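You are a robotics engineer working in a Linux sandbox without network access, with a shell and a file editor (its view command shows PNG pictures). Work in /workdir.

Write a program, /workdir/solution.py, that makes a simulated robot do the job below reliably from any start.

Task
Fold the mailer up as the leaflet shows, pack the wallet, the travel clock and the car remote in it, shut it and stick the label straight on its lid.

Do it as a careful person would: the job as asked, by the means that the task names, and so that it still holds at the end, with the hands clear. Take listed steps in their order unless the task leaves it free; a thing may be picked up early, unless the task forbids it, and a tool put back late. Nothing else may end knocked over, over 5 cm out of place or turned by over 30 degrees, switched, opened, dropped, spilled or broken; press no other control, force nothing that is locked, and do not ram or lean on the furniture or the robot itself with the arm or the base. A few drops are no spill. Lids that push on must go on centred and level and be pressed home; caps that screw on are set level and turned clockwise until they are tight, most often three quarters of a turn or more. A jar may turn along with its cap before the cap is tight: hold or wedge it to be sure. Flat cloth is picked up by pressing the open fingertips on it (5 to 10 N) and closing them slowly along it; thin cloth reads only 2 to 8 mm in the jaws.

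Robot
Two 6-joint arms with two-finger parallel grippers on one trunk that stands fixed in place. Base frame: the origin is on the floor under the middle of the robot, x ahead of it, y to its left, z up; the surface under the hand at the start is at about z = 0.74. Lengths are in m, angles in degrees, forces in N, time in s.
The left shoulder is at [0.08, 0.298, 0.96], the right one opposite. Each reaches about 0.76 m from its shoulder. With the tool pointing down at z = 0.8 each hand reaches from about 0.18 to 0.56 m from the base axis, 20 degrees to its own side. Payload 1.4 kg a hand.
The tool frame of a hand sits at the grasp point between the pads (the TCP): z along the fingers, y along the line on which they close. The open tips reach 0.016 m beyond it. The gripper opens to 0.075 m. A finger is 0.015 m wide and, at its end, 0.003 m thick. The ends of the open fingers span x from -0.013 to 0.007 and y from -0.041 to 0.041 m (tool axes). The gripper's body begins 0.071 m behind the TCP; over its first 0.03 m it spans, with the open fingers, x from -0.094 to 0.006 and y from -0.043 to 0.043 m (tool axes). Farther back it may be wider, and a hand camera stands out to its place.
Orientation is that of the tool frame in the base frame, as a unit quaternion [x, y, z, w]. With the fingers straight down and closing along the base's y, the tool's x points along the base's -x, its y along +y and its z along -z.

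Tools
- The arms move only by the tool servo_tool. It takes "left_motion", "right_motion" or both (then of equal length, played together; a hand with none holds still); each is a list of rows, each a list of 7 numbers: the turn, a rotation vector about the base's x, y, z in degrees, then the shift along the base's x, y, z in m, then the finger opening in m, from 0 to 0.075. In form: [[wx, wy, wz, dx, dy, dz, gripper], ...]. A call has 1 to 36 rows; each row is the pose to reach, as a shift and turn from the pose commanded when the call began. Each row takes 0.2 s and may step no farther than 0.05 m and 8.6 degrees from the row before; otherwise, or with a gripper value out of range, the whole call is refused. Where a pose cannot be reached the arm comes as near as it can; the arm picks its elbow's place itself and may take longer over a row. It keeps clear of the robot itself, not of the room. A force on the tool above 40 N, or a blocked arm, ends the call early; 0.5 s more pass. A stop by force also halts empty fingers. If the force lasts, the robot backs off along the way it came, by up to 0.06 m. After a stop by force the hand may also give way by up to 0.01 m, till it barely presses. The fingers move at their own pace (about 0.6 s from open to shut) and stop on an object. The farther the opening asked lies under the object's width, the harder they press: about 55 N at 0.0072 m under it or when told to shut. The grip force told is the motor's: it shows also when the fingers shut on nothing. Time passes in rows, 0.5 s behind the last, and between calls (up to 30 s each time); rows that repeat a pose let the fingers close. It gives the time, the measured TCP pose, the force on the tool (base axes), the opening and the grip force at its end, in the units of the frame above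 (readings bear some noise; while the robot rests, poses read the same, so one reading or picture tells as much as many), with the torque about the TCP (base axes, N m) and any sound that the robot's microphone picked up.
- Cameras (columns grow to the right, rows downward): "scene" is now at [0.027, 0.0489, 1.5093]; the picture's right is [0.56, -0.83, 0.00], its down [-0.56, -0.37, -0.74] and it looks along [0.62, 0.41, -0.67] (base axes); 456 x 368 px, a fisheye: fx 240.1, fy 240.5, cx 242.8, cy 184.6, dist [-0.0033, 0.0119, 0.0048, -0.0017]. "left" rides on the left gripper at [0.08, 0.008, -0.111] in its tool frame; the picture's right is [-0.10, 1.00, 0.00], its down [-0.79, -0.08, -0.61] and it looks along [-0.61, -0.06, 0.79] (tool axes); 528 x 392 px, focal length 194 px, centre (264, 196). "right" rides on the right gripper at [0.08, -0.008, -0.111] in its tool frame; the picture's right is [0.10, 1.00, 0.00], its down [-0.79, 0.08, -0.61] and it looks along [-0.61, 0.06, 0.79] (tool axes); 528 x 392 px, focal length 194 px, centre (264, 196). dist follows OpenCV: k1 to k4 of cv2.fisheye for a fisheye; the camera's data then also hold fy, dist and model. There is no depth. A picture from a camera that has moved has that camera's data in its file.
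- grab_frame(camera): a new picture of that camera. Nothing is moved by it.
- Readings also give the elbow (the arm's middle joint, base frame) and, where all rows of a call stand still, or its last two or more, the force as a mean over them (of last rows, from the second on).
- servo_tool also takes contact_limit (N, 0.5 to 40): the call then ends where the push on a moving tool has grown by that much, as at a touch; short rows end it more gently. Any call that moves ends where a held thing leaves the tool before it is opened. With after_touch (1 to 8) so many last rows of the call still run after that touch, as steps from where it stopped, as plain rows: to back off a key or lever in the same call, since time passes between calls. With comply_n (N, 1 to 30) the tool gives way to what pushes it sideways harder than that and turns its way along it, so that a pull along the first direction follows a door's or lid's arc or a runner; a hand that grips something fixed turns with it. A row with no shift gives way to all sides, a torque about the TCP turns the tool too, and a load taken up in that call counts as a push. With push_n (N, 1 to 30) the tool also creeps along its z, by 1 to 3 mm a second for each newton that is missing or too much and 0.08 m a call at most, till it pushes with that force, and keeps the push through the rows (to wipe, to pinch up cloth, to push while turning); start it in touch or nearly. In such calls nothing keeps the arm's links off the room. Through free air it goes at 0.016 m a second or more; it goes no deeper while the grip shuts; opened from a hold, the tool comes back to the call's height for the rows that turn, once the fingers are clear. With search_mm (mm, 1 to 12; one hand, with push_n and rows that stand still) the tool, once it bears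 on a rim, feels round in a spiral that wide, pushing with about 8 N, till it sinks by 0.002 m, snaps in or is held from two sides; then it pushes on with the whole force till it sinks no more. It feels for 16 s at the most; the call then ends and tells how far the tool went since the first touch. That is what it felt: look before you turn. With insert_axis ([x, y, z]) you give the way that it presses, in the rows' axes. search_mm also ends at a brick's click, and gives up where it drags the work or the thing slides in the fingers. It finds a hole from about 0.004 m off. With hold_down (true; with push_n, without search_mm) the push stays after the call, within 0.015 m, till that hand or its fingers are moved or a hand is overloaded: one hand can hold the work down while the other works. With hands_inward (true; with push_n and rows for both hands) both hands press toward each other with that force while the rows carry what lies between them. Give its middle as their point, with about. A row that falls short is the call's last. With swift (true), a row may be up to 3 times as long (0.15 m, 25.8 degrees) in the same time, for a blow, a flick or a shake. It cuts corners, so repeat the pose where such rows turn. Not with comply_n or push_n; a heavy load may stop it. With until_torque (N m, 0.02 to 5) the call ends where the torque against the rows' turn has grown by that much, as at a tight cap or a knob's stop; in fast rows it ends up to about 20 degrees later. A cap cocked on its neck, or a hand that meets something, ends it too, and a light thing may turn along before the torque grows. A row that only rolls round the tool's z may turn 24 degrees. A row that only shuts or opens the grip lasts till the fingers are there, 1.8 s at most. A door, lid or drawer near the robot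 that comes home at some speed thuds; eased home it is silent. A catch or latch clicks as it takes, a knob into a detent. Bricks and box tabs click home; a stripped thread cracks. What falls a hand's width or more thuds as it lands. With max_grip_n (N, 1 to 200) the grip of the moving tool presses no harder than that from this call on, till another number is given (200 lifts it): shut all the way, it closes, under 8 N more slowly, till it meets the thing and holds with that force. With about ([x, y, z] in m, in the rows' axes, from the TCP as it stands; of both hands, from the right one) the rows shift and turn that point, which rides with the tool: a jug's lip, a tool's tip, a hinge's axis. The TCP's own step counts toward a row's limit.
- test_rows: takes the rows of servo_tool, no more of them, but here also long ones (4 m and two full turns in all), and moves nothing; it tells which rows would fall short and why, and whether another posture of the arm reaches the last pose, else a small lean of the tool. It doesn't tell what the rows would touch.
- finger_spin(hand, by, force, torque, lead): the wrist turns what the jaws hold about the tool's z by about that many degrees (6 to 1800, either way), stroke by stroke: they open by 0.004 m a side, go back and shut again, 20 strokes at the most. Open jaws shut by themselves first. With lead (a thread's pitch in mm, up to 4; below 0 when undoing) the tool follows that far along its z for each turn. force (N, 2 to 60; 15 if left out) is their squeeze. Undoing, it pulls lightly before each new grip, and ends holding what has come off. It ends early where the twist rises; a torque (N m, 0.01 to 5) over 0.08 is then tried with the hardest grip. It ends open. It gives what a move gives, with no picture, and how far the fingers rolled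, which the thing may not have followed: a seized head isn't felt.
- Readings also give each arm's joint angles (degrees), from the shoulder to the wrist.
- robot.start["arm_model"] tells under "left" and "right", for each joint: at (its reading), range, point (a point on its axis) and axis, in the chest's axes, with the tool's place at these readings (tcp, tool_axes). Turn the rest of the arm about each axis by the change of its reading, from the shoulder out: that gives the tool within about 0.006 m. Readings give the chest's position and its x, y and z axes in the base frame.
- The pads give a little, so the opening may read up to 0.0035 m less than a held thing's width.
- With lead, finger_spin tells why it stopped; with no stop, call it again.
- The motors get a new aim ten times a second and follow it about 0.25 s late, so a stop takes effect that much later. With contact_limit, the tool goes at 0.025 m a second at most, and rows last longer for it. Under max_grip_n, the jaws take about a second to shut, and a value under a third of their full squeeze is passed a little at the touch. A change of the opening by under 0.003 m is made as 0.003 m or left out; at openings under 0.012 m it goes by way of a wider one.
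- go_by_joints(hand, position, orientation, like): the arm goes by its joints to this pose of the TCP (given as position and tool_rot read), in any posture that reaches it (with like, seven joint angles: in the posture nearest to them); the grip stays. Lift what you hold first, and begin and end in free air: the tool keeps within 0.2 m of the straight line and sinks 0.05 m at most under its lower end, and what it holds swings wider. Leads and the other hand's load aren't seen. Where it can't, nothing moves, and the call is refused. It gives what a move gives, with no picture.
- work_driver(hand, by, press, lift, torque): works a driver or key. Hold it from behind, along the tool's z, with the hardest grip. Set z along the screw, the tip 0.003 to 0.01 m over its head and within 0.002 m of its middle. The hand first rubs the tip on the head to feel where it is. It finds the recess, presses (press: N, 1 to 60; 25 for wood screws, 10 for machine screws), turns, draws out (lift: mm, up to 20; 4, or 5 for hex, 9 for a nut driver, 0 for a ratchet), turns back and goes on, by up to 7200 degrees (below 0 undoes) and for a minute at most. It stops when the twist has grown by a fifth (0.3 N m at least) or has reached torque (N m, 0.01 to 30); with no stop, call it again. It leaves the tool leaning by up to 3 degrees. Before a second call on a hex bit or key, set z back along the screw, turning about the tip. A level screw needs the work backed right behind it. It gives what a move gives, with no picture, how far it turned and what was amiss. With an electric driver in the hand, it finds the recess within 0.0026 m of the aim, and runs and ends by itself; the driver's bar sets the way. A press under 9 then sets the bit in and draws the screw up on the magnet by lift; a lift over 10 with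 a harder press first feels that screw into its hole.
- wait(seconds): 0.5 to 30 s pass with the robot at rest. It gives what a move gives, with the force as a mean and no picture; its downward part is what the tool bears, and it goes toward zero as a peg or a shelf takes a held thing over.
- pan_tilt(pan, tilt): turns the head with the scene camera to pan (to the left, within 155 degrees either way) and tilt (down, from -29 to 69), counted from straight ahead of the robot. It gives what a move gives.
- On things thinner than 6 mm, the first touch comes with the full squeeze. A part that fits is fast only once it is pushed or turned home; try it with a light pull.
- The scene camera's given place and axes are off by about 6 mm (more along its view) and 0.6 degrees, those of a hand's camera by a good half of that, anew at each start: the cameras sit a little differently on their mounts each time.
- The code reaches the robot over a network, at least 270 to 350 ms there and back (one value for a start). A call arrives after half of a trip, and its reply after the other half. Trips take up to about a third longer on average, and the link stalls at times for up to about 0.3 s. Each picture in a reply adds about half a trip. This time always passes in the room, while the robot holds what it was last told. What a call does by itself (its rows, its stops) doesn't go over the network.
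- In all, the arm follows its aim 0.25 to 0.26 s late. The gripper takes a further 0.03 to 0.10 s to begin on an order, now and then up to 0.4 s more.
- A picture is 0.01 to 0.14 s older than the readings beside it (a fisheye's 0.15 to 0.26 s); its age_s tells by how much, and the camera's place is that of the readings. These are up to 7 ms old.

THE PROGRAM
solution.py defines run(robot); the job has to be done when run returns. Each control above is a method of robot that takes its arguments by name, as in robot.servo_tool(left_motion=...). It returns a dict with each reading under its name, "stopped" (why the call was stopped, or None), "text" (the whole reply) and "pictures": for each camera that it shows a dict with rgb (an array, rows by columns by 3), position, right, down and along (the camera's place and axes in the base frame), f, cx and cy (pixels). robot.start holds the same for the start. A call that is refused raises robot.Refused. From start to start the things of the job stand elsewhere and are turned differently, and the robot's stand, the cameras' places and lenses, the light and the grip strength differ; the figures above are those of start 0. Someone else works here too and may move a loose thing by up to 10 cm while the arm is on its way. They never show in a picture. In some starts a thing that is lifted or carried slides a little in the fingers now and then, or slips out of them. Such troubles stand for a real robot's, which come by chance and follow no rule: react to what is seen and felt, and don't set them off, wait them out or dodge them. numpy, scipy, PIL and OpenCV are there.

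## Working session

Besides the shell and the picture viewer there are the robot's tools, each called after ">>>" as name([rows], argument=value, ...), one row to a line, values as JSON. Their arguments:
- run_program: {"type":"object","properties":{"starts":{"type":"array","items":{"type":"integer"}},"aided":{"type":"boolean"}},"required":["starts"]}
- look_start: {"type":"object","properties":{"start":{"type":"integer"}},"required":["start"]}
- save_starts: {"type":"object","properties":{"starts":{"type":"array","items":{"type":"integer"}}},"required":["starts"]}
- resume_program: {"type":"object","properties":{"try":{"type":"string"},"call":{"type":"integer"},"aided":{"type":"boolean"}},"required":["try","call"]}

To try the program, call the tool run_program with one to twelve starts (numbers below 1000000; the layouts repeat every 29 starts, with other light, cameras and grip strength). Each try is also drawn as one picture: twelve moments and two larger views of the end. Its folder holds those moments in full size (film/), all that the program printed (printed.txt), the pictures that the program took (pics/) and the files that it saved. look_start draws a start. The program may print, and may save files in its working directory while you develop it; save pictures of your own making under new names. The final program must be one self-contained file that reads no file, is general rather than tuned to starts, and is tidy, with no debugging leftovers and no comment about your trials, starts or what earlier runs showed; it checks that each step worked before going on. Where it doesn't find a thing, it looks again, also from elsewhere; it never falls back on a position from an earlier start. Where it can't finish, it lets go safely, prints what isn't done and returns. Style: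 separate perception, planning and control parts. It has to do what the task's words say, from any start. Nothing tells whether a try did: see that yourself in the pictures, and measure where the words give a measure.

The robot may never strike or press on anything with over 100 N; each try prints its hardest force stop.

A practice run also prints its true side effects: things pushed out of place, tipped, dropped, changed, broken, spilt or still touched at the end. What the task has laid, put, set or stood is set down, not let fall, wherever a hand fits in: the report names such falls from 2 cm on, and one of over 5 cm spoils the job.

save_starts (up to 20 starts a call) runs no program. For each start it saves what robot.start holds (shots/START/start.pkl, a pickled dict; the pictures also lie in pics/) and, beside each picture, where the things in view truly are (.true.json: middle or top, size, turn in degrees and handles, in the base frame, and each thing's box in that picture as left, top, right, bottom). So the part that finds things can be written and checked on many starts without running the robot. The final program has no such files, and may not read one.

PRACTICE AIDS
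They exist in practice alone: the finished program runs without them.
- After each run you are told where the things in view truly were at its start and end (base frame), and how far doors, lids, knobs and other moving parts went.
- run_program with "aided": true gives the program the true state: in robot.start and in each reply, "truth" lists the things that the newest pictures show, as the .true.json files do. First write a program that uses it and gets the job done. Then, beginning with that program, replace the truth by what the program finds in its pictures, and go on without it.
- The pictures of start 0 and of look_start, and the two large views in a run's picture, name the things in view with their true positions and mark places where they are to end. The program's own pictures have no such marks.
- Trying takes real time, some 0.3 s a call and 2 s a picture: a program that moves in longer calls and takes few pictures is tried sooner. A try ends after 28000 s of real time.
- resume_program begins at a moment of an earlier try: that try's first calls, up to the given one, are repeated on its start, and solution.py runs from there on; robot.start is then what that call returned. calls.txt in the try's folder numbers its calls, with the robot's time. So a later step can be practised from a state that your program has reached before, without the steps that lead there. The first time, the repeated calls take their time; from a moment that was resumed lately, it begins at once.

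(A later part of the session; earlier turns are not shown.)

View /workdir/v/packed.png

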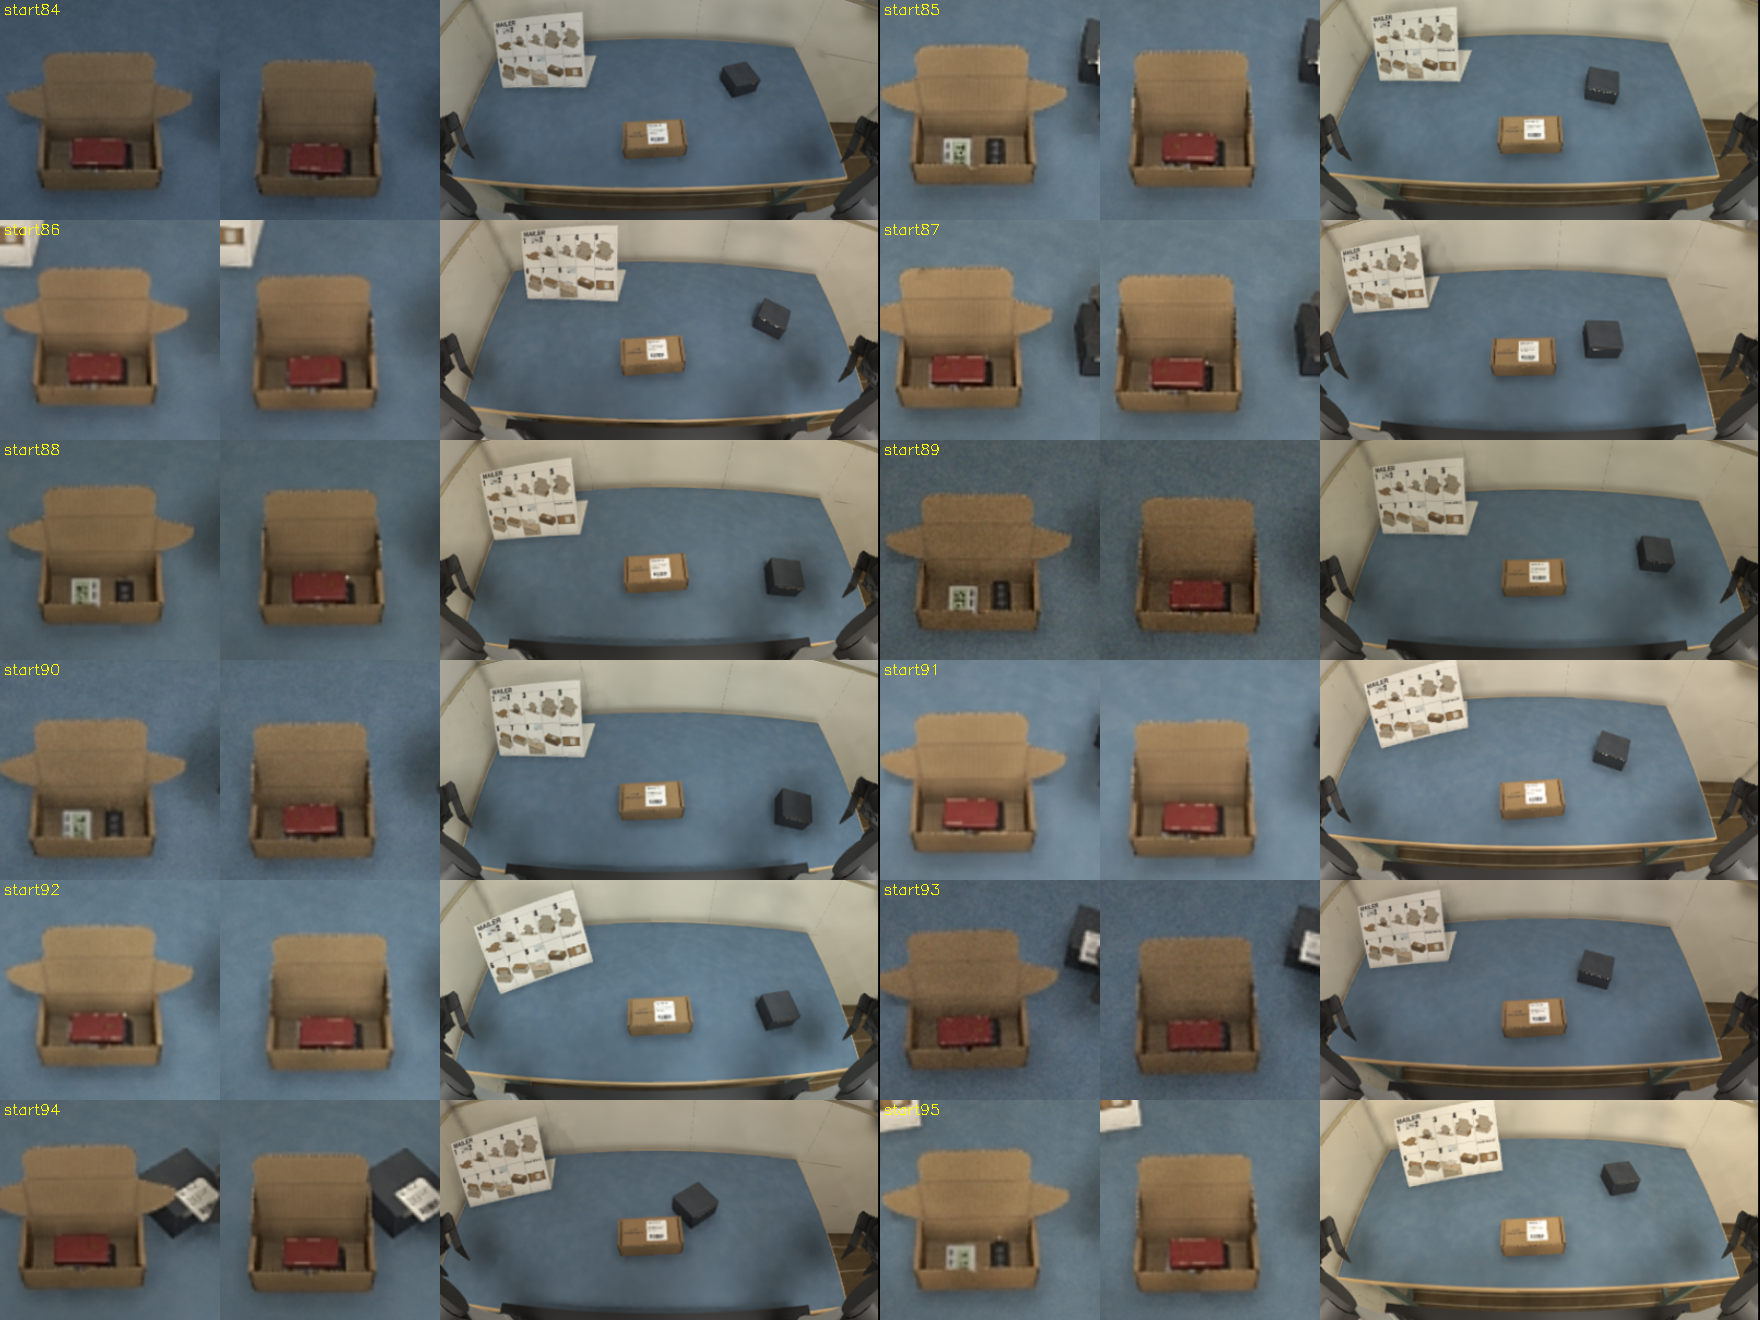

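```bash
cd /workdir; cat > dev/strip.py <<'E'
import sys,glob,numpy as np,cv2
d=f'/workdir/runs/{sys.argv[1]}'; a,b=int(sys.argv[2]),int(sys.argv[3]); ims=[]
for f in sorted(glob.glob(d+'/pics/*_scene.png')):
    n=int(f.split('/')[-1][:3])
    if a<=n<=b:
        im=cv2.resize(cv2.imread(f)[70:230,110:380],None,fx=1.1,fy=1.1,interpolation=cv2.INTER_CUBIC); cv2.putText(im,str(n),(3,14),0,0.5,(0,255,255),1); ims.append(im)
while len(ims)%6: ims.append(ims[0]*0)
cv2.imwrite(sys.argv[4],np.vstack([np.hstack(ims[i:i+6]) for i in range(0,len(ims),6)]))
E
python dev/strip.py 128_start87 270 490 v/s87.png; python dev/strip.py 128_start90 230 400 v/s90.png; python dev/strip.py 128_start94 270 460 v/s94.png; cat src/4_control.py
```

```text
# ======================================================================================================================
# Control
# ======================================================================================================================

NOTHING = np.zeros((0, 4))


class Hand:
    """One arm: its readings, its last waypoint and what its motors were last told.

    The joints are springs with friction. The motors are told to go beyond a waypoint by what the wanted force bends the
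    arm, and to lead in the way that each joint last turned.
    """

    LAG = np.array([0.15, 0.28, 0.24, 0.17, 0.22, 0.2])
    MOST_GIVE = 10.3                        # of the shoulder, beyond which the arm counts as blocked

    def __init__(self, side):
        self.side, self.name = side, NAME[side]
        self.arm = self.nominal = Arm(side)
        self.load = NOTHING                 # spheres in the tool's frame that cover what it carries
        self.adrift = True                  # whether the commanded pose is only roughly known, as after a stop

    def read(self, reply):
        self.pose = (Rotation.from_quat(reply[f'{self.name}_tool_rot']).as_matrix(),
                     1000 * np.array(reply[f'{self.name}_position']) - TABLE_TOP)
        joints = np.delete(reply[f'{self.name}_joint angles'], 2) - [0, 0, 0, 0, 90, 0]
        self.motors = (joints * [self.side, 1, 1, 1, self.side, self.side] + self.nominal.solve(*self.pose)) / 2
        self.width = 1000 * reply[f'{self.name}_width']

    def rest(self, grip):
        """Takes the measured pose as the commanded one."""
        self.sent, self.lead, self.grip = self.nominal.solve(*self.pose), np.zeros(6), grip
        self.settle(self.arm.from_motors(self.sent))

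    def settle(self, q):
        R, p = self.arm.tool(q)
        self.q, self.aim = q, Aim(p, R, self.grip, depth=16)

    def bent_motors(self):
        """The motors' angles, less what the links give under the load that the motors' springs show."""
        return self.motors - Arm.SAG * (self.sent - self.LAG * self.lead - self.motors) / (Arm.GIVE - Arm.SAG)

    def tool(self):
        return self.arm.tool(self.arm.from_motors(self.bent_motors()))

    def miss(self):
        """The way from where the tool's point is to where it should be."""
        R, p = self.tool()
        return self.aim.point - p - R @ self.aim.at

    def spheres(self):
        return self.arm.spheres(self.q, max(self.grip, self.width), self.load)

    def solve(self, R, p):
        q = self.arm.solve(R, p).clip(Arm.LOW, Arm.HIGH)
        if np.linalg.norm(self.arm.tool(q)[1] - p, axis=-1).max() > 10:
            raise Trouble(f'the {self.name} hand cannot reach that far')
        return q

    def steps(self, q, grip, torques=0):
        """Rows of motor angles and opening that go through joint angles."""
        rows, give = [], Arm.GIVE * torques
        give /= np.maximum(1, np.abs(give[..., 1:2]) / self.MOST_GIVE)
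        for joints, motors in zip(q, self.arm.to_motors(q) + give):
            self.lead, self.q = np.clip(self.lead + (joints - self.q) / 0.08, -1, 1), joints
            rows.append([*(motors + self.LAG * self.lead).clip(Arm.LOW + [0, 0, 5, 0, 0, 0], Arm.HIGH), grip])
        self.grip = grip
        return rows

    def rows_for(self, aim):
        (R0, p0), (R, p) = self.aim.tool, aim.tool
        need = max(np.linalg.norm(p - p0) / aim.pace, np.linalg.norm(turn_between(R0, R)) / 6,
                   np.linalg.norm(aim.force - self.aim.force) / 2.5)
        return max(1, int(np.ceil(need - 1e-6)))

    def straight_to(self, aim, count, dwell):
        share = np.minimum(np.arange(1, count + dwell + 1) / count, 1)[:, None]
        R0, p0 = self.aim.tool
        R = rotation(share * turn_between(R0, aim.axes)) @ R0
        point, force = (a + share * (b - a) for a, b in ((p0 + R0 @ aim.at, aim.point), (self.aim.force, aim.force)))
        q = self.solve(R, point - R @ aim.at)
        rows = self.steps(q, aim.grip, self.arm.torques(self.arm.links(q), point, force))
        self.aim = aim
        return rows

    def by_joints(self, route, grip, pace):
        rows = []
        for a, b in zip(route, route[1:]):
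            R, p = self.arm.tool(np.linspace(a, b, 11))
            need = max(np.linalg.norm(np.diff(p, axis=0), axis=1).max() / pace,
                       np.linalg.norm(turn_between(R[:-1], R[1:]), axis=1).max() / 7.5)
            count = int(np.ceil(10 * need + 0.5))
            share = np.minimum(np.arange(1, count + 2) / (count - 0.5), 1)[:, None]
            rows += self.steps(a + share * (b - a), grip)
        self.settle(route[-1])
        return rows


class Rig:
    """Both arms and the cameras."""

    def __init__(self, robot, world):
        self.robot, self.world = robot, world
        self.hands = {side: Hand(side) for side in SIDES}
        self.clicks = 0
        self.read(robot.start)
        for hand in self.hands.values():
            hand.rest(hand.width)
            self.anchor(hand)

    def read(self, reply):
        self.clicks += str(reply.get('heard', '')).count('click')
        for hand in self.hands.values():
            hand.read(reply)

    def grab(self, camera):
        name = NAME.get(camera, camera)
        return self.robot.grab_frame(camera=name)['pictures'][name]

    def turn_head(self, pan, tilt):
        self.read(self.robot.pan_tilt(pan=pan, tilt=tilt))
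        self.read(self.robot.wait(seconds=0.5))

    def anchor(self, hand):
        """Makes sure of the commanded pose, from which all rows count. The hand is in free air."""
        R, p = hand.nominal.tool(hand.sent)
        with contextlib.suppress(self.robot.Refused):
            self.read(self.robot.go_by_joints(hand=hand.name, position=((p + TABLE_TOP) / 1000).tolist(),
                                              orientation=Rotation.from_matrix(R).as_quat().tolist()))
            hand.adrift = False

    def play(self, rows, **options):
        """Sends each hand's rows of motor angles and opening. The shorter list waits at its end."""
        count = max(map(len, rows.values()))
        tracks = {side: np.array([[*self.hands[side].sent, own[0][6]], *own] + [own[-1]] * (count - len(own)))
                  for side, own in rows.items()}
        splits = np.ones(count)
        for side, track in tracks.items():
            R, p = self.hands[side].nominal.tool(track[:, :6])
            splits = np.max([splits, np.linalg.norm(np.diff(p, axis=0), axis=1) / 45,
                             np.linalg.norm(turn_between(R[:-1], R[1:]), axis=1) / 8.2], axis=0)
        times = np.concatenate([n + np.arange(1, k + 1) / k for n, k in enumerate(np.ceil(splits).astype(int))])
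        tracks = {side: np.stack([np.interp(times, np.arange(count + 1), column) for column in track.T], 1)
                  for side, track in tracks.items()}
        while count := min(36, *map(len, tracks.values())):
            done = self.send({side: track[:count] for side, track in tracks.items()}, options)
            tracks = {side: track[done:] for side, track in tracks.items()}

    def send(self, tracks, options):
        """One call. Gives the number of rows done: after a slip from the jaws the rest is still to do."""
        motions = {}
        for side, track in tracks.items():
            hand = self.hands[side]
            (R0, p0), (R, p) = hand.nominal.tool(hand.sent), hand.nominal.tool(track[:, :6])
            rows = np.hstack([turn_between(R0, R), (p - p0) / 1000, track[:, 6:].clip(0, 75) / 1000])
            motions[f'{hand.name}_motion'] = rows.tolist()
            hand.sent = track[-1, :6]
        reply = self.robot.servo_tool(**motions, **options)
        self.read(reply)
        stop = reply['stopped'] or next((key for key in reply if 'out of reach' in key), None)
        if not stop:
            return len(track)
        if 'held thing' not in stop or any(len(self.hands[side].load) for side in tracks):
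            for hand in self.hands.values():
                hand.rest(hand.grip if hand.width > hand.grip else hand.width)
                hand.adrift = True
                hand.arm.caution += 4 * stop.startswith(f'{hand.name} hand out of reach')
            raise Trouble(stop)
        done, back = int(re.search(r'row (\d+)', stop)[1]), {}
        for side, hand in self.hands.items():
            goal = tracks[side][done - 1] if side in tracks else [*hand.sent, hand.grip]
            hand.sent, hand.adrift = hand.nominal.solve(*hand.pose), True
            count = 6 + int(np.abs(goal[:6] - hand.sent).max())
            back[side] = list(np.linspace([*hand.sent, goal[6]], goal, count)[1:])
        self.play(back)
        return done

    def move(self, plans, **options):
        """Takes hands straight through their waypoints; in step if they have equally many."""
        plans = {side: aims for side, aims in plans.items() if aims}
        groups = [list(plans)] if len(set(map(len, plans.values()))) == 1 else [[side] for side in plans]
        rows = {side: [] for side in plans}
        try:
            for group in groups:
                for aims in zip(*(plans[side] for side in group)):
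                    count = max(self.hands[side].rows_for(aim) for side, aim in zip(group, aims))
                    for side, aim in zip(group, aims):
                        rows[side] += self.hands[side].straight_to(aim, count, max(a.dwell for a in aims))
        except Trouble:
            for hand in self.hands.values():
                hand.settle(hand.arm.from_motors(hand.motors))
            raise
        if rows:
            self.play(rows, **options)

    def follow(self, side, aims):
        """Takes a hand through waypoints, and sees to it that it gets to those with a stay."""
        start = 0
        for count, aim in enumerate(aims, 1):
            if aim.stay:
                self.move({side: aims[start:count]})
                self.trim(side, unit(aim.force)[None], limit=1 + 2 * np.linalg.norm(aim.force))
                self.read(self.robot.wait(seconds=aim.stay))
                start = count
        self.move({side: aims[start:]})

    def travel(self, side, aim, but=(), pace=35):
        """Takes a hand through free air to a waypoint."""
        hand, obstacles = self.hands[side], self.world.obstacles(but)
        route = arm_route(hand, hand.solve(*aim.tool), max(aim.grip, hand.width), obstacles, self.hands[-side])
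        rows = hand.by_joints(route, aim.grip, pace)
        self.play({side: rows + rows[-1:] * aim.dwell})
        if hand.adrift:
            self.anchor(hand)

    def trim(self, side, directions, limit=12):
        """Corrects the force of the last waypoint till the tool's point is there, as seen along some directions."""
        hand = self.hands[side]
        for _ in range(3):
            miss = directions @ hand.miss()
            if np.linalg.norm(miss) < 2:
                break
            levers = hand.arm.torques(hand.arm.links(hand.q), hand.aim.point, directions)
            give = 1000 * (levers * np.radians(Arm.GIVE)) @ levers.T
            force = hand.aim.force + np.linalg.solve(give, miss) @ directions
            self.move({side: [hand.aim.but(force=force * min(1, limit / np.linalg.norm(force)), dwell=2)]})

    def set_down(self, side):
        """Lowers what a hand carries till it touches something."""
        hand = self.hands[side]
        R, p = hand.tool()
        hand.settle(hand.arm.solve(R, p))
        with contextlib.suppress(Trouble):
            self.move({side: [Aim((*p[:2], 20), R, hand.grip, depth=16, pace=5)]}, contact_limit=5)

    def withdraw(self, side):
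        """Eases off, lets go and draws the fingers back, wherever they are."""
        hand = self.hands[side]
        if len(hand.load) and hand.width > 20:
            self.set_down(side)
        R, p = hand.tool()
        here = Aim(p, R, hand.grip, depth=16, dwell=1)
        opened = here.but(grip=min(75, hand.width + 14), dwell=3)
        ways = [opened.shifted(way, dwell=0) for way in (-70 * R[:, 2], (0, 0, 70), -30 * R[:, 2])]
        hand.load = NOTHING
        hand.settle(hand.arm.solve(R, p))
        self.move({side: [here, opened] + [way for way in ways if hand.arm.slack(hand.arm.solve(*way.tool)) > 1][:1]})
```

View /workdir/v/s87.png

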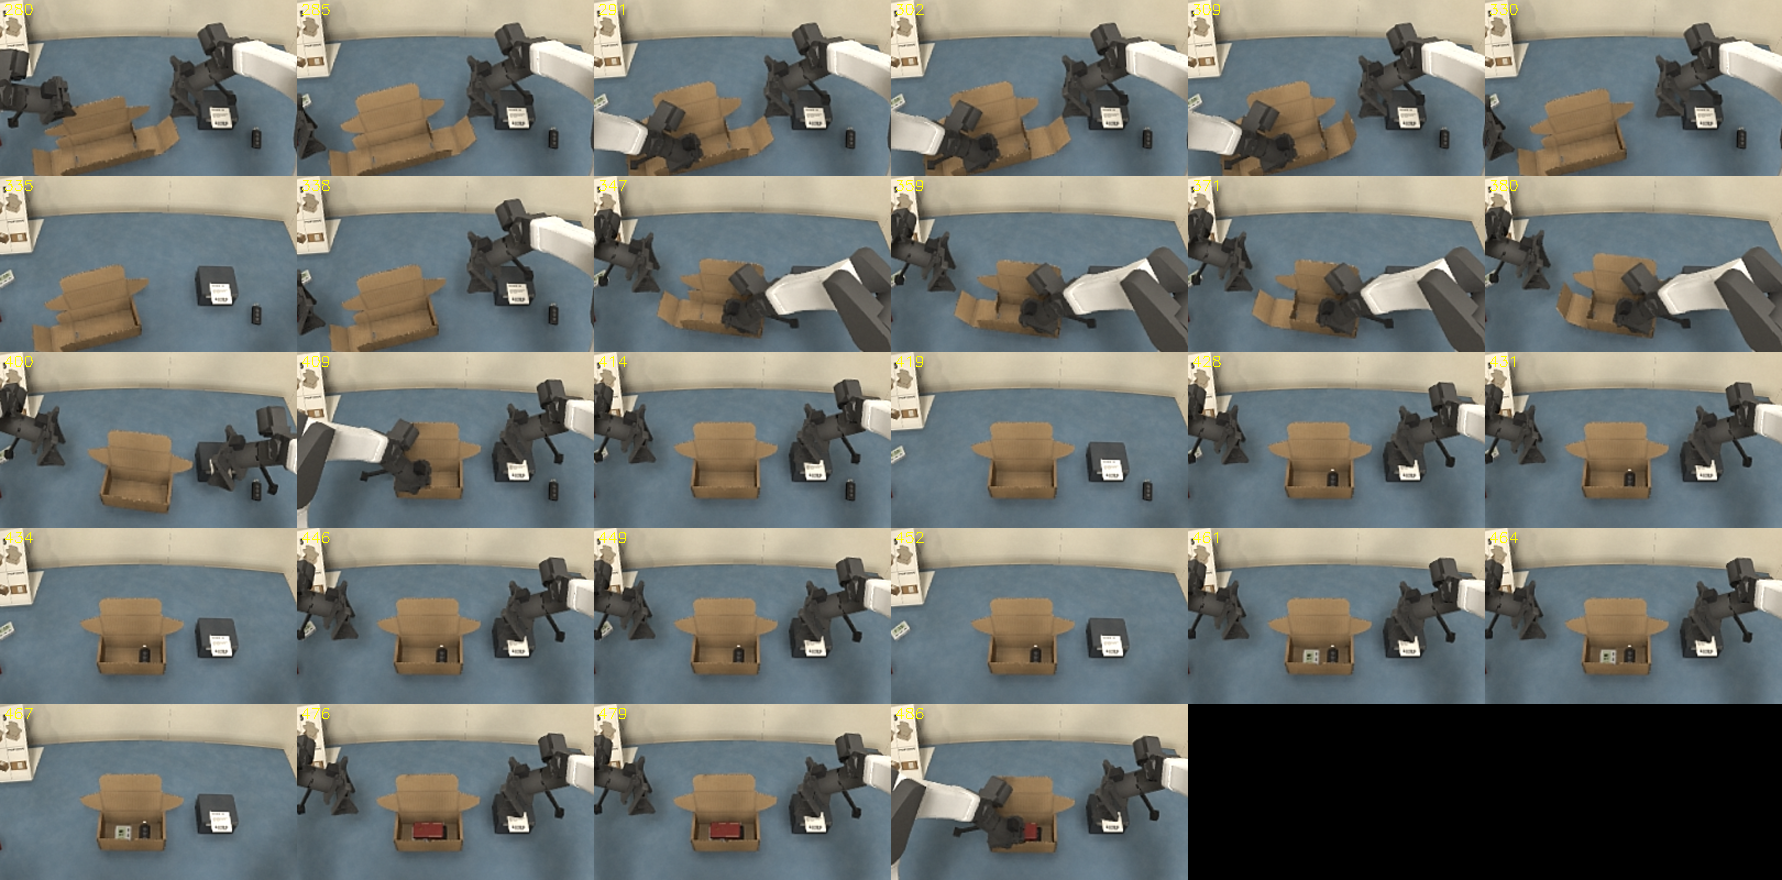

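View /workdir/v/s90.png

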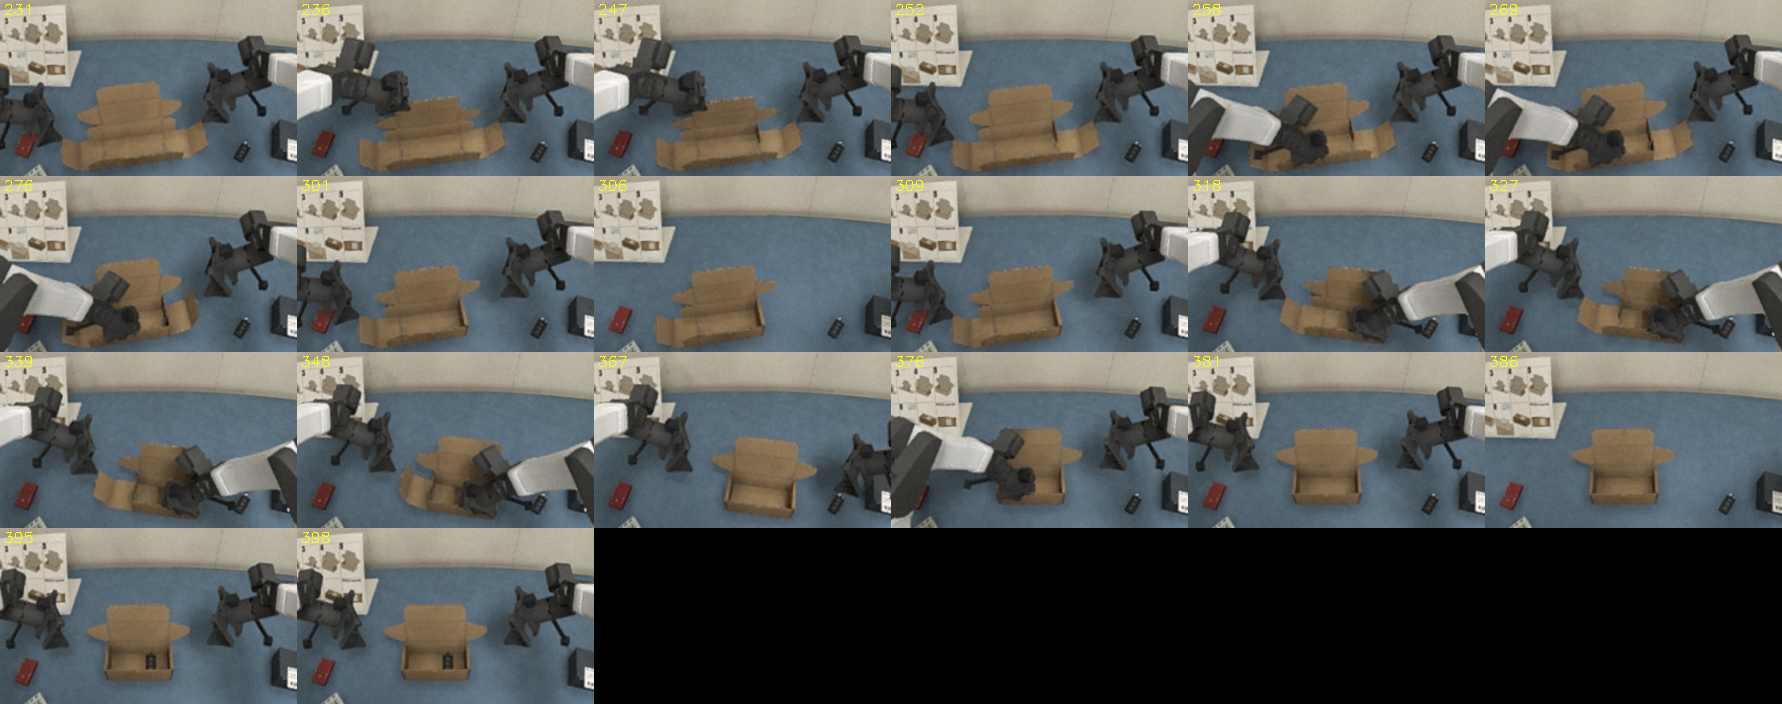

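View /workdir/v/s94.png

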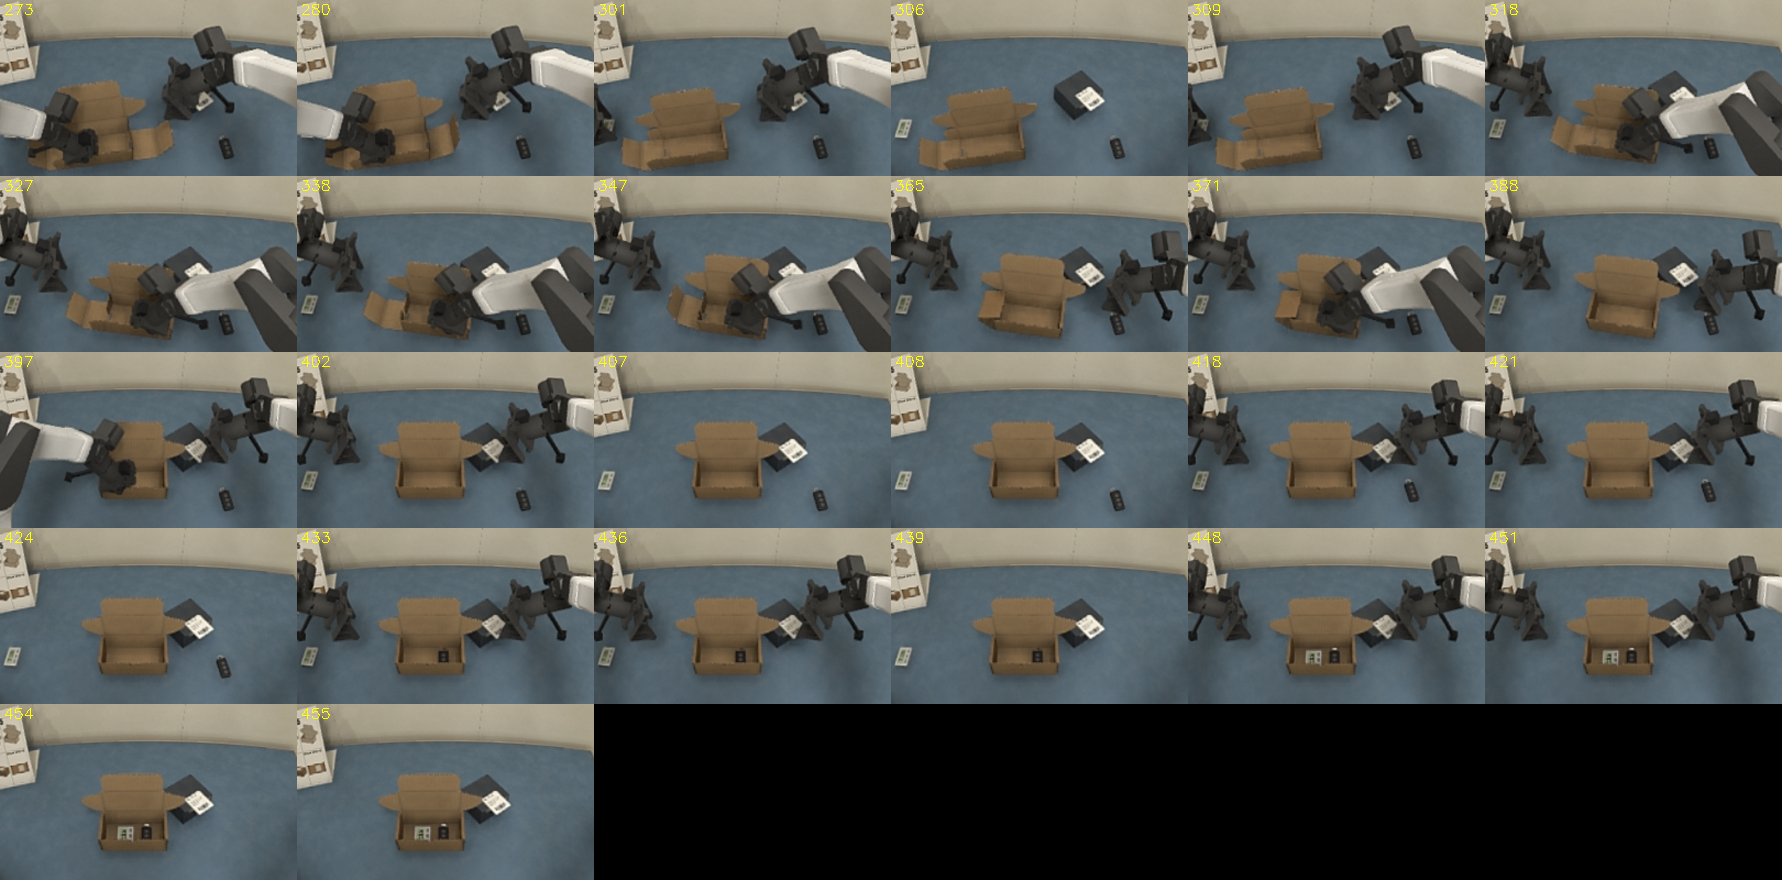

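```bash
cd /workdir; for s in 90 94; do echo == $s; grep -n go_by_joints runs/128_start$s/calls.txt | cut -d: -f2 | tr '\n' ';'; echo; done
```

```text
== 90
1 0.9 s go_by_joints;2 1.9 s go_by_joints;260 704.8 s go_by_joints;270 752.6 s go_by_joints;272 756.1 s go_by_joints;335 943.3 s go_by_joints;337 948.4 s go_by_joints;
== 94
1 1.0 s go_by_joints;2 2.1 s go_by_joints;264 749.4 s go_by_joints;270 776.2 s go_by_joints;332 975.1 s go_by_joints;334 982.2 s go_by_joints;354 1043.7 s go_by_joints;356 1049.1 s go_by_joints;
```

```bash
cd /workdir; sed -n 60,346p src/1_model.py
```

```text
def ramp(x, xs, ys):
    return float(np.interp(x, xs, ys))


def unit(v):
    return v / (np.linalg.norm(v, axis=-1, keepdims=True) + 1e-12)


def rotation(vector):
    return Rotation.from_rotvec(np.radians(vector)).as_matrix()


def turn_between(start, end):
    """The rotation vector that takes one set of axes to another."""
    return np.degrees(Rotation.from_matrix(end @ np.swapaxes(start, -1, -2)).as_rotvec())


def apply(R, v):
    return (R @ np.asarray(v, float)[..., None])[..., 0]


def frame(pose):
    """Axes and origin of poses on the table."""
    pose = np.asarray(pose, float)
    return rot(Z, pose[..., 2]), pose * [1, 1, 0]


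def to_world(pose, points):
    R, t = frame(pose)
    return np.asarray(points, float) @ np.swapaxes(R, -1, -2) + (t if t.ndim == 1 else t[..., None, :])


def to_local(pose, points):
    R, t = frame(pose)
    return (np.asarray(points, float) - t) @ R


class Arm:
    """One arm's kinematics. The errors are the joints' offsets and the camera's and the shoulder's turn and shift."""

    JOINTS = (((0, 0, 0), Z), ((20, 0, 0), Y), ((0, 0, 264), Y), ((-60, 0, 245), Y), ((0, 0, 74), X), ((0, 0, 0), Z))
    TOOL = np.array([44.3, 0, 166.2])
    LOW, HIGH = np.array([-148, -88, 14, -88, -88, -118]), np.array([148, 118, 175, 88, 88, 118])
    WEIGHTS = 9.81 * np.array([1.47, 0.98, 0.47, 0.4, 0.7])
    SAG = np.array([0, 0.05, 0.05, 0.48, 1.1, 1.1])            # degrees per N m, beyond the motors' readings
    GIVE = SAG + np.degrees(1 / np.array([80, 80, 80, 16, 11.5, 11]))
    CAMERA_TURN = {LEFT: (-28.47, -31.35, 91.76), RIGHT: (-30.6, -27.71, 81.09)}

    # The body as spheres (x, y, z, radius): of one finger, of the hand and of the links by their number.
    FINGER = np.array([(0, 1, 9, 8), (-6, 2, -3, 11), (-2, 4, -20, 12), (-19, 4, -20, 13), (-2, 7, -38, 14),
                       (-22, 7, -38, 14), (-42, 7, -41, 14), (-4, 12, -53, 16), (-30, 12, -53, 16),
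                       (-58, 12, -53, 16), (-84, 12, -54, 15)], float)
    HAND = np.array([(x, y, -73, 19) for x in (-80, -55, -30, -5) for y in (-28, 0, 28)]
                    + [(-44, 0, z, 31) for z in (-100, -125, -150, -175)] + [(-82, 0, -96, 18), (83, 0, -116, 24)]
                    + [(x, 0, -116, 10) for x in (0, 16, 32, 48)], float)
    LINKS = {1: np.array([(0, 0, z, 45) for z in range(44, 265, 55)], float),
             2: np.array([(-60, 0, z, 36) for z in range(0, 246, 35)], float),
             3: np.array([(0, -15, 0, 38), (0, 15, 0, 38), (-35, 0, 30, 28), (-35, 0, 74, 32), (-58, 0, 74, 32),
                          (-80, 0, 74, 32)], float)}

    def __init__(self, side, errors=np.zeros(18)):
        self.side, self.offsets = side, errors[:6]
        self.camera_axes = rotation(errors[6:9]) @ rotation(self.CAMERA_TURN[side])
        self.camera_place = [80, -8 * side, -111] + errors[9:12]
        self.base_axes = rotation(errors[12:15])
        self.base = [60, -300 * side, 220] + errors[15:]
        self.caution = 0                    # how much farther than its shape demands it is to keep from the trunk

    def links(self, q):
        """Axes and origin of each link, and last of the tool."""
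        R, p, links = self.base_axes, self.base + np.zeros(q.shape[:-1] + (3,)), []
        for j, (offset, axis) in enumerate(self.JOINTS):
            p = p + apply(R, offset)
            R = R @ rot(axis, q[..., j])
            links.append((R, p))
        return links + [(R, p + apply(R, self.TOOL))]

    def tool(self, q):
        return self.links(q)[-1]

    def camera(self, q):
        R, p = self.tool(q)
        return R @ self.camera_axes, p + apply(R, self.camera_place)

    def solve(self, R, p):
        """Joint angles for poses of the tool, or for the nearest ones where they are too far."""
        wrist = (p - apply(R, self.TOOL) - self.base) @ self.base_axes
        swing = bearing(wrist[..., 0], wrist[..., 1])
        M = rot(Z, -swing) @ self.base_axes.T @ R
        pitch = bearing(M[..., 2, 2], M[..., 0, 2]) % 360
        ahead = np.hypot(wrist[..., 0], wrist[..., 1]) - 20 - 74 * cs(pitch)[1]
        up = wrist[..., 2] - 74 * cs(pitch)[0]
        upper, fore = 264, np.hypot(60, 245)
        span = np.minimum(np.hypot(ahead, up), upper + fore - 1)
        bend = np.degrees(np.arccos(np.clip((span ** 2 - upper ** 2 - fore ** 2) / (2 * upper * fore), -1, 1)))
        shoulder = bearing(up, ahead) - bearing(upper + fore * cs(bend)[0], fore * cs(bend)[1])
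        elbow = bend + bearing(245, 60)
        side_bend = -np.degrees(np.arcsin(np.clip(M[..., 1, 2], -1, 1)))
        roll = bearing(M[..., 1, 1], M[..., 1, 0])
        return np.stack([swing, shoulder, elbow, pitch - shoulder - elbow, side_bend, roll], -1)

    def slack(self, q):
        """How far the joints are from their ends, and the arm from full stretch at 3 mm to the degree."""
        reserve = 516 * (1 - cs((q[..., 2] - bearing(245, 60)) / 2)[0]) - 2
        return np.minimum(np.minimum(q - self.LOW, self.HIGH - q).min(-1), reserve / 3)

    def torques(self, links, point, force):
        """The joints' torques (N m) that go with a force at a point of the last link."""
        return np.stack([(np.cross(point - p, force) / 1000 * R[..., axis]).sum(-1)
                         for (R, p), (_, axis) in zip(links, self.JOINTS)], -1)

    def sag(self, q):
        """How far the arm's weight bends the links."""
        links = self.links(q)
        p = [origin for _, origin in links]
        middles = [(p[1] + p[2]) / 2, (p[2] + p[3]) / 2, (p[3] + p[4]) / 2, p[4], p[4] + apply(links[5][0], (5, 0, 80))]
        return self.SAG * sum(self.torques(links, middle, (0, 0, -weight)) * (np.arange(6) <= j + 1)
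                              for j, (middle, weight) in enumerate(zip(middles, self.WEIGHTS)))

    def from_motors(self, motors):
        return motors + self.offsets + self.sag(motors)

    def to_motors(self, q):
        return q - self.offsets - self.sag(q - self.offsets)

    def spheres(self, q, grip, load=np.zeros((0, 4))):
        """Middles and radii of the spheres that cover the arm and what it holds."""
        links = self.links(q)
        finger = self.FINGER + [0, grip / 2, 0, 0]
        groups = [(links[j], balls) for j, balls in self.LINKS.items()]
        groups.append((links[-1], np.vstack([self.HAND, finger, finger * [1, -1, 1, 1], load])))
        middles = [balls[:, :3] @ np.swapaxes(R, -1, -2) + p[..., None, :] for (R, p), balls in groups]
        return np.concatenate(middles, -2), np.concatenate([balls[:, 3] for _, balls in groups])

    def own_room(self, middles, radii):
        """How far the hand keeps from its own upper arm and shoulder, given the arm's spheres."""
        upper, first = len(self.LINKS[1]), sum(map(len, self.LINKS.values()))
        hand = middles[..., first:, :]
        to_upper = (np.linalg.norm(hand[..., None, :] - middles[..., None, :upper, :], axis=-1) - radii[:upper]).min(-1)
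        to_shoulder = np.linalg.norm(hand - self.base + [0, 0, 10], axis=-1) - 64
        return (np.minimum(to_upper, to_shoulder) - radii[first:] - 4).min(-1)


class Solid:
    """A convex prism with points along its edges. A shape is a list of (solid, axes, origin)."""

    def __init__(self, outline, bottom, top, spacing=5):
        count = len(outline)
        self.outline = np.array(outline, float)
        self.corners = np.array([(x, y, z) for z in (top, bottom) for x, y in outline], float)
        low, high = self.corners.min(0), self.corners.max(0)
        self.middle, self.half = (low + high) / 2, (high - low) / 2
        ends = [(base + i, base + (i + 1) % count) for base in (0, count) for i in range(count)]
        ends += [(i, i + count) for i in range(count) if top - bottom > 2 * spacing]
        self.starts, finishes = self.corners[np.array(ends).T]
        self.tangents = unit(finishes - self.starts)
        counts = (np.linalg.norm(finishes - self.starts, axis=1) / spacing).astype(int)
        self.edge_of = np.repeat(np.arange(len(ends)), counts)
        along = np.concatenate([(np.arange(n) + 0.5) / max(n, 1) for n in counts])[:, None]
        self.points = self.starts[self.edge_of] * (1 - along) + finishes[self.edge_of] * along

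    def distance(self, points):
        """Signed distance of points in the solid's frame from the box around it."""
        beyond = np.abs(points - self.middle) - self.half
        return np.linalg.norm(np.maximum(beyond, 0), axis=-1) + np.minimum(beyond.max(-1), 0)


def rectangle(x0, x1, y0, y1):
    return [(x0, y0), (x1, y0), (x1, y1), (x0, y1)]


def block(width, length, height, bottom=0, spacing=5):
    return Solid(rectangle(-width / 2, width / 2, -length / 2, length / 2), bottom, bottom + height, spacing)


def moved(shape, R, t):
    return [(solid, R @ axes, R @ origin + t) for solid, axes, origin in shape]


def alone(solid, axes=np.eye(3), origin=(0, 0, 0)):
    return [(solid, axes, np.array(origin, float))]


def corners_of(shape):
    return np.concatenate([solid.corners @ R.T + t for solid, R, t in shape])


def edge_points(shape, every):
    return np.concatenate([solid.points[::every] @ R.T + t for solid, R, t in shape])


Panel = namedtuple('Panel', 'parent hinge axis sense solid')
BOARD = 3


def part(side, name):
    return f'{NAME[side]} {name}'


def mailer_panels():
    """The panels of the flat blank, each after the one on which it hinges."""
    def panel(parent, hinge, axis, sense, outline):
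        return Panel(parent, np.array([*hinge, BOARD / 2]), axis, sense, Solid(outline, 0, BOARD))

    tuck = [(83, 215), (83, 260), (77, 274.5), (63, 280.5)]
    ear = np.array([(95, 52.5), (140.6, 57), (140.6, 102.5), (115.6, 117.2), (95, 118.7)])
    wing = np.array([(87, 123), (110, 128.2), (130.3, 142.2), (149.6, 163.5), (149.6, 186.9), (87, 209)])
    inner = np.array([(176, -46.6), (246.2, -43.6), (246.2, 43.6), (176, 46.6)])
    panels = {'base': panel(None, (0, 0), X, 0, rectangle(-98, 98, -49, 49)),
              'front': panel('base', (0, -49), X, -1, rectangle(-95, 95, -120.7, -49)),
              'back': panel('base', (0, 49), X, 1, rectangle(-95, 95, 49, 120)),
              'lid': panel('back', (0, 120), X, 1, rectangle(-87, 87, 120, 215)),
              'tuck': panel('lid', (0, 215), X, 1, tuck + [(-x, y) for x, y in tuck[::-1]])}
    for side in SIDES:
        for name, parent, x, outline in (('front ear', 'front', 95, ear * [1, -1]),
                                         ('back ear', 'back', 95, ear),
                                         ('wing', 'lid', 87, wing),
                                         ('outer', 'base', 98, np.array(rectangle(98, 170, -50.9, 50.9))),
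                                         ('top', part(side, 'outer'), 170, np.array(rectangle(170, 176, -47, 47))),
                                         ('inner', part(side, 'top'), 176, inner)):
            panels[part(side, name)] = panel(parent, (side * x, 0), Y, -side, outline * [side, 1])
    return panels


PANELS = mailer_panels()


def panel_frames(folds):
    frames = {'base': (np.eye(3), np.zeros(3))}
    for name, panel in PANELS.items():
        if panel.parent:
            R, t = frames[panel.parent]
            fold = rot(panel.axis, panel.sense * folds.get(name, 0))
            frames[name] = R @ fold, R @ (panel.hinge - fold @ panel.hinge) + t
    return frames


def mailer_shape(folds):
    return [(PANELS[name].solid, R, t) for name, (R, t) in panel_frames(folds).items()]


ITEM_SIZES = {'wallet': (56, 92, 16), 'clock': (50, 72, 16), 'remote': (34, 68, 16)}
FEEDER_HEIGHT = 75
SHAPES = {**{name: alone(block(*size, spacing=3)) for name, size in ITEM_SIZES.items()},
          'feeder': alone(block(120, 118, FEEDER_HEIGHT), origin=(0, 48, 0)),
          'label': alone(block(62, 70, 0.3, FEEDER_HEIGHT, spacing=2))}
LABEL_SPOT = 15                             # how far to the right of the lid's middle the label goes
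OPENING = alone(block(170, 84, 1, 72))
TRUNK = alone(Solid(rectangle(-150, 164, -450, 450), 55, 152, 500)) + alone(block(70, 70, 700, 150, 500))
TRUNK_SLICES = [(block(314, 100, 97, 55, 500), np.eye(3), np.array([7., y, 0])) for y in range(-400, 401, 100)]


class World:
    """What is known of the things: the table's outline, their poses and the mailer's folds."""

    def __init__(self):
        self.table = np.array(rectangle(150, 900, -750, 750), float)
        self.leaflet = []
        self.poses = {}
        self.folds = {name: 0. for name in PANELS if name != 'base'}
        self.loose = set()                  # the folds that are creased and free to spring

    def shape(self, name, pose=None):
        shape = mailer_shape(self.folds) if name == 'mailer' else SHAPES[name]
        return moved(shape, *frame(self.poses[name] if pose is None else pose))

    def shapes(self, names, but=()):
        return sum((self.shape(name) for name in names if name in self.poses and name not in but), [])

    def furniture(self, but=()):
        """What is to stay untouched: the trunk, the room beyond the table's far sides, the feeder and the leaflet."""
        (_, right), (far, left) = self.table.min(0), self.table.max(0)
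        wall = block(2000, 2000, 1000, spacing=2000)
        walls = [(wall, np.eye(3), np.array([x, y, 0.]))
                 for x, y in ((far + 1020, 0), (0, left + 1020), (0, right - 1020))]
        return TRUNK + walls + self.leaflet + self.shapes(('feeder', 'label'), but)

    def obstacles(self, but=()):
        return self.furniture() + self.shapes(('mailer', *ITEM_SIZES), but)

    def inside_table(self, points):
        """How far points lie within the table's outline."""
        along = unit(np.roll(self.table, -1, 0) - self.table)
        inward = along[:, ::-1] * [-1, 1]
        inward *= np.sign(((self.table.mean(0) - self.table) * inward).sum(1))[:, None]
        return (np.asarray(points)[..., :2] @ inward.T - (self.table * inward).sum(1)).min(-1)
```

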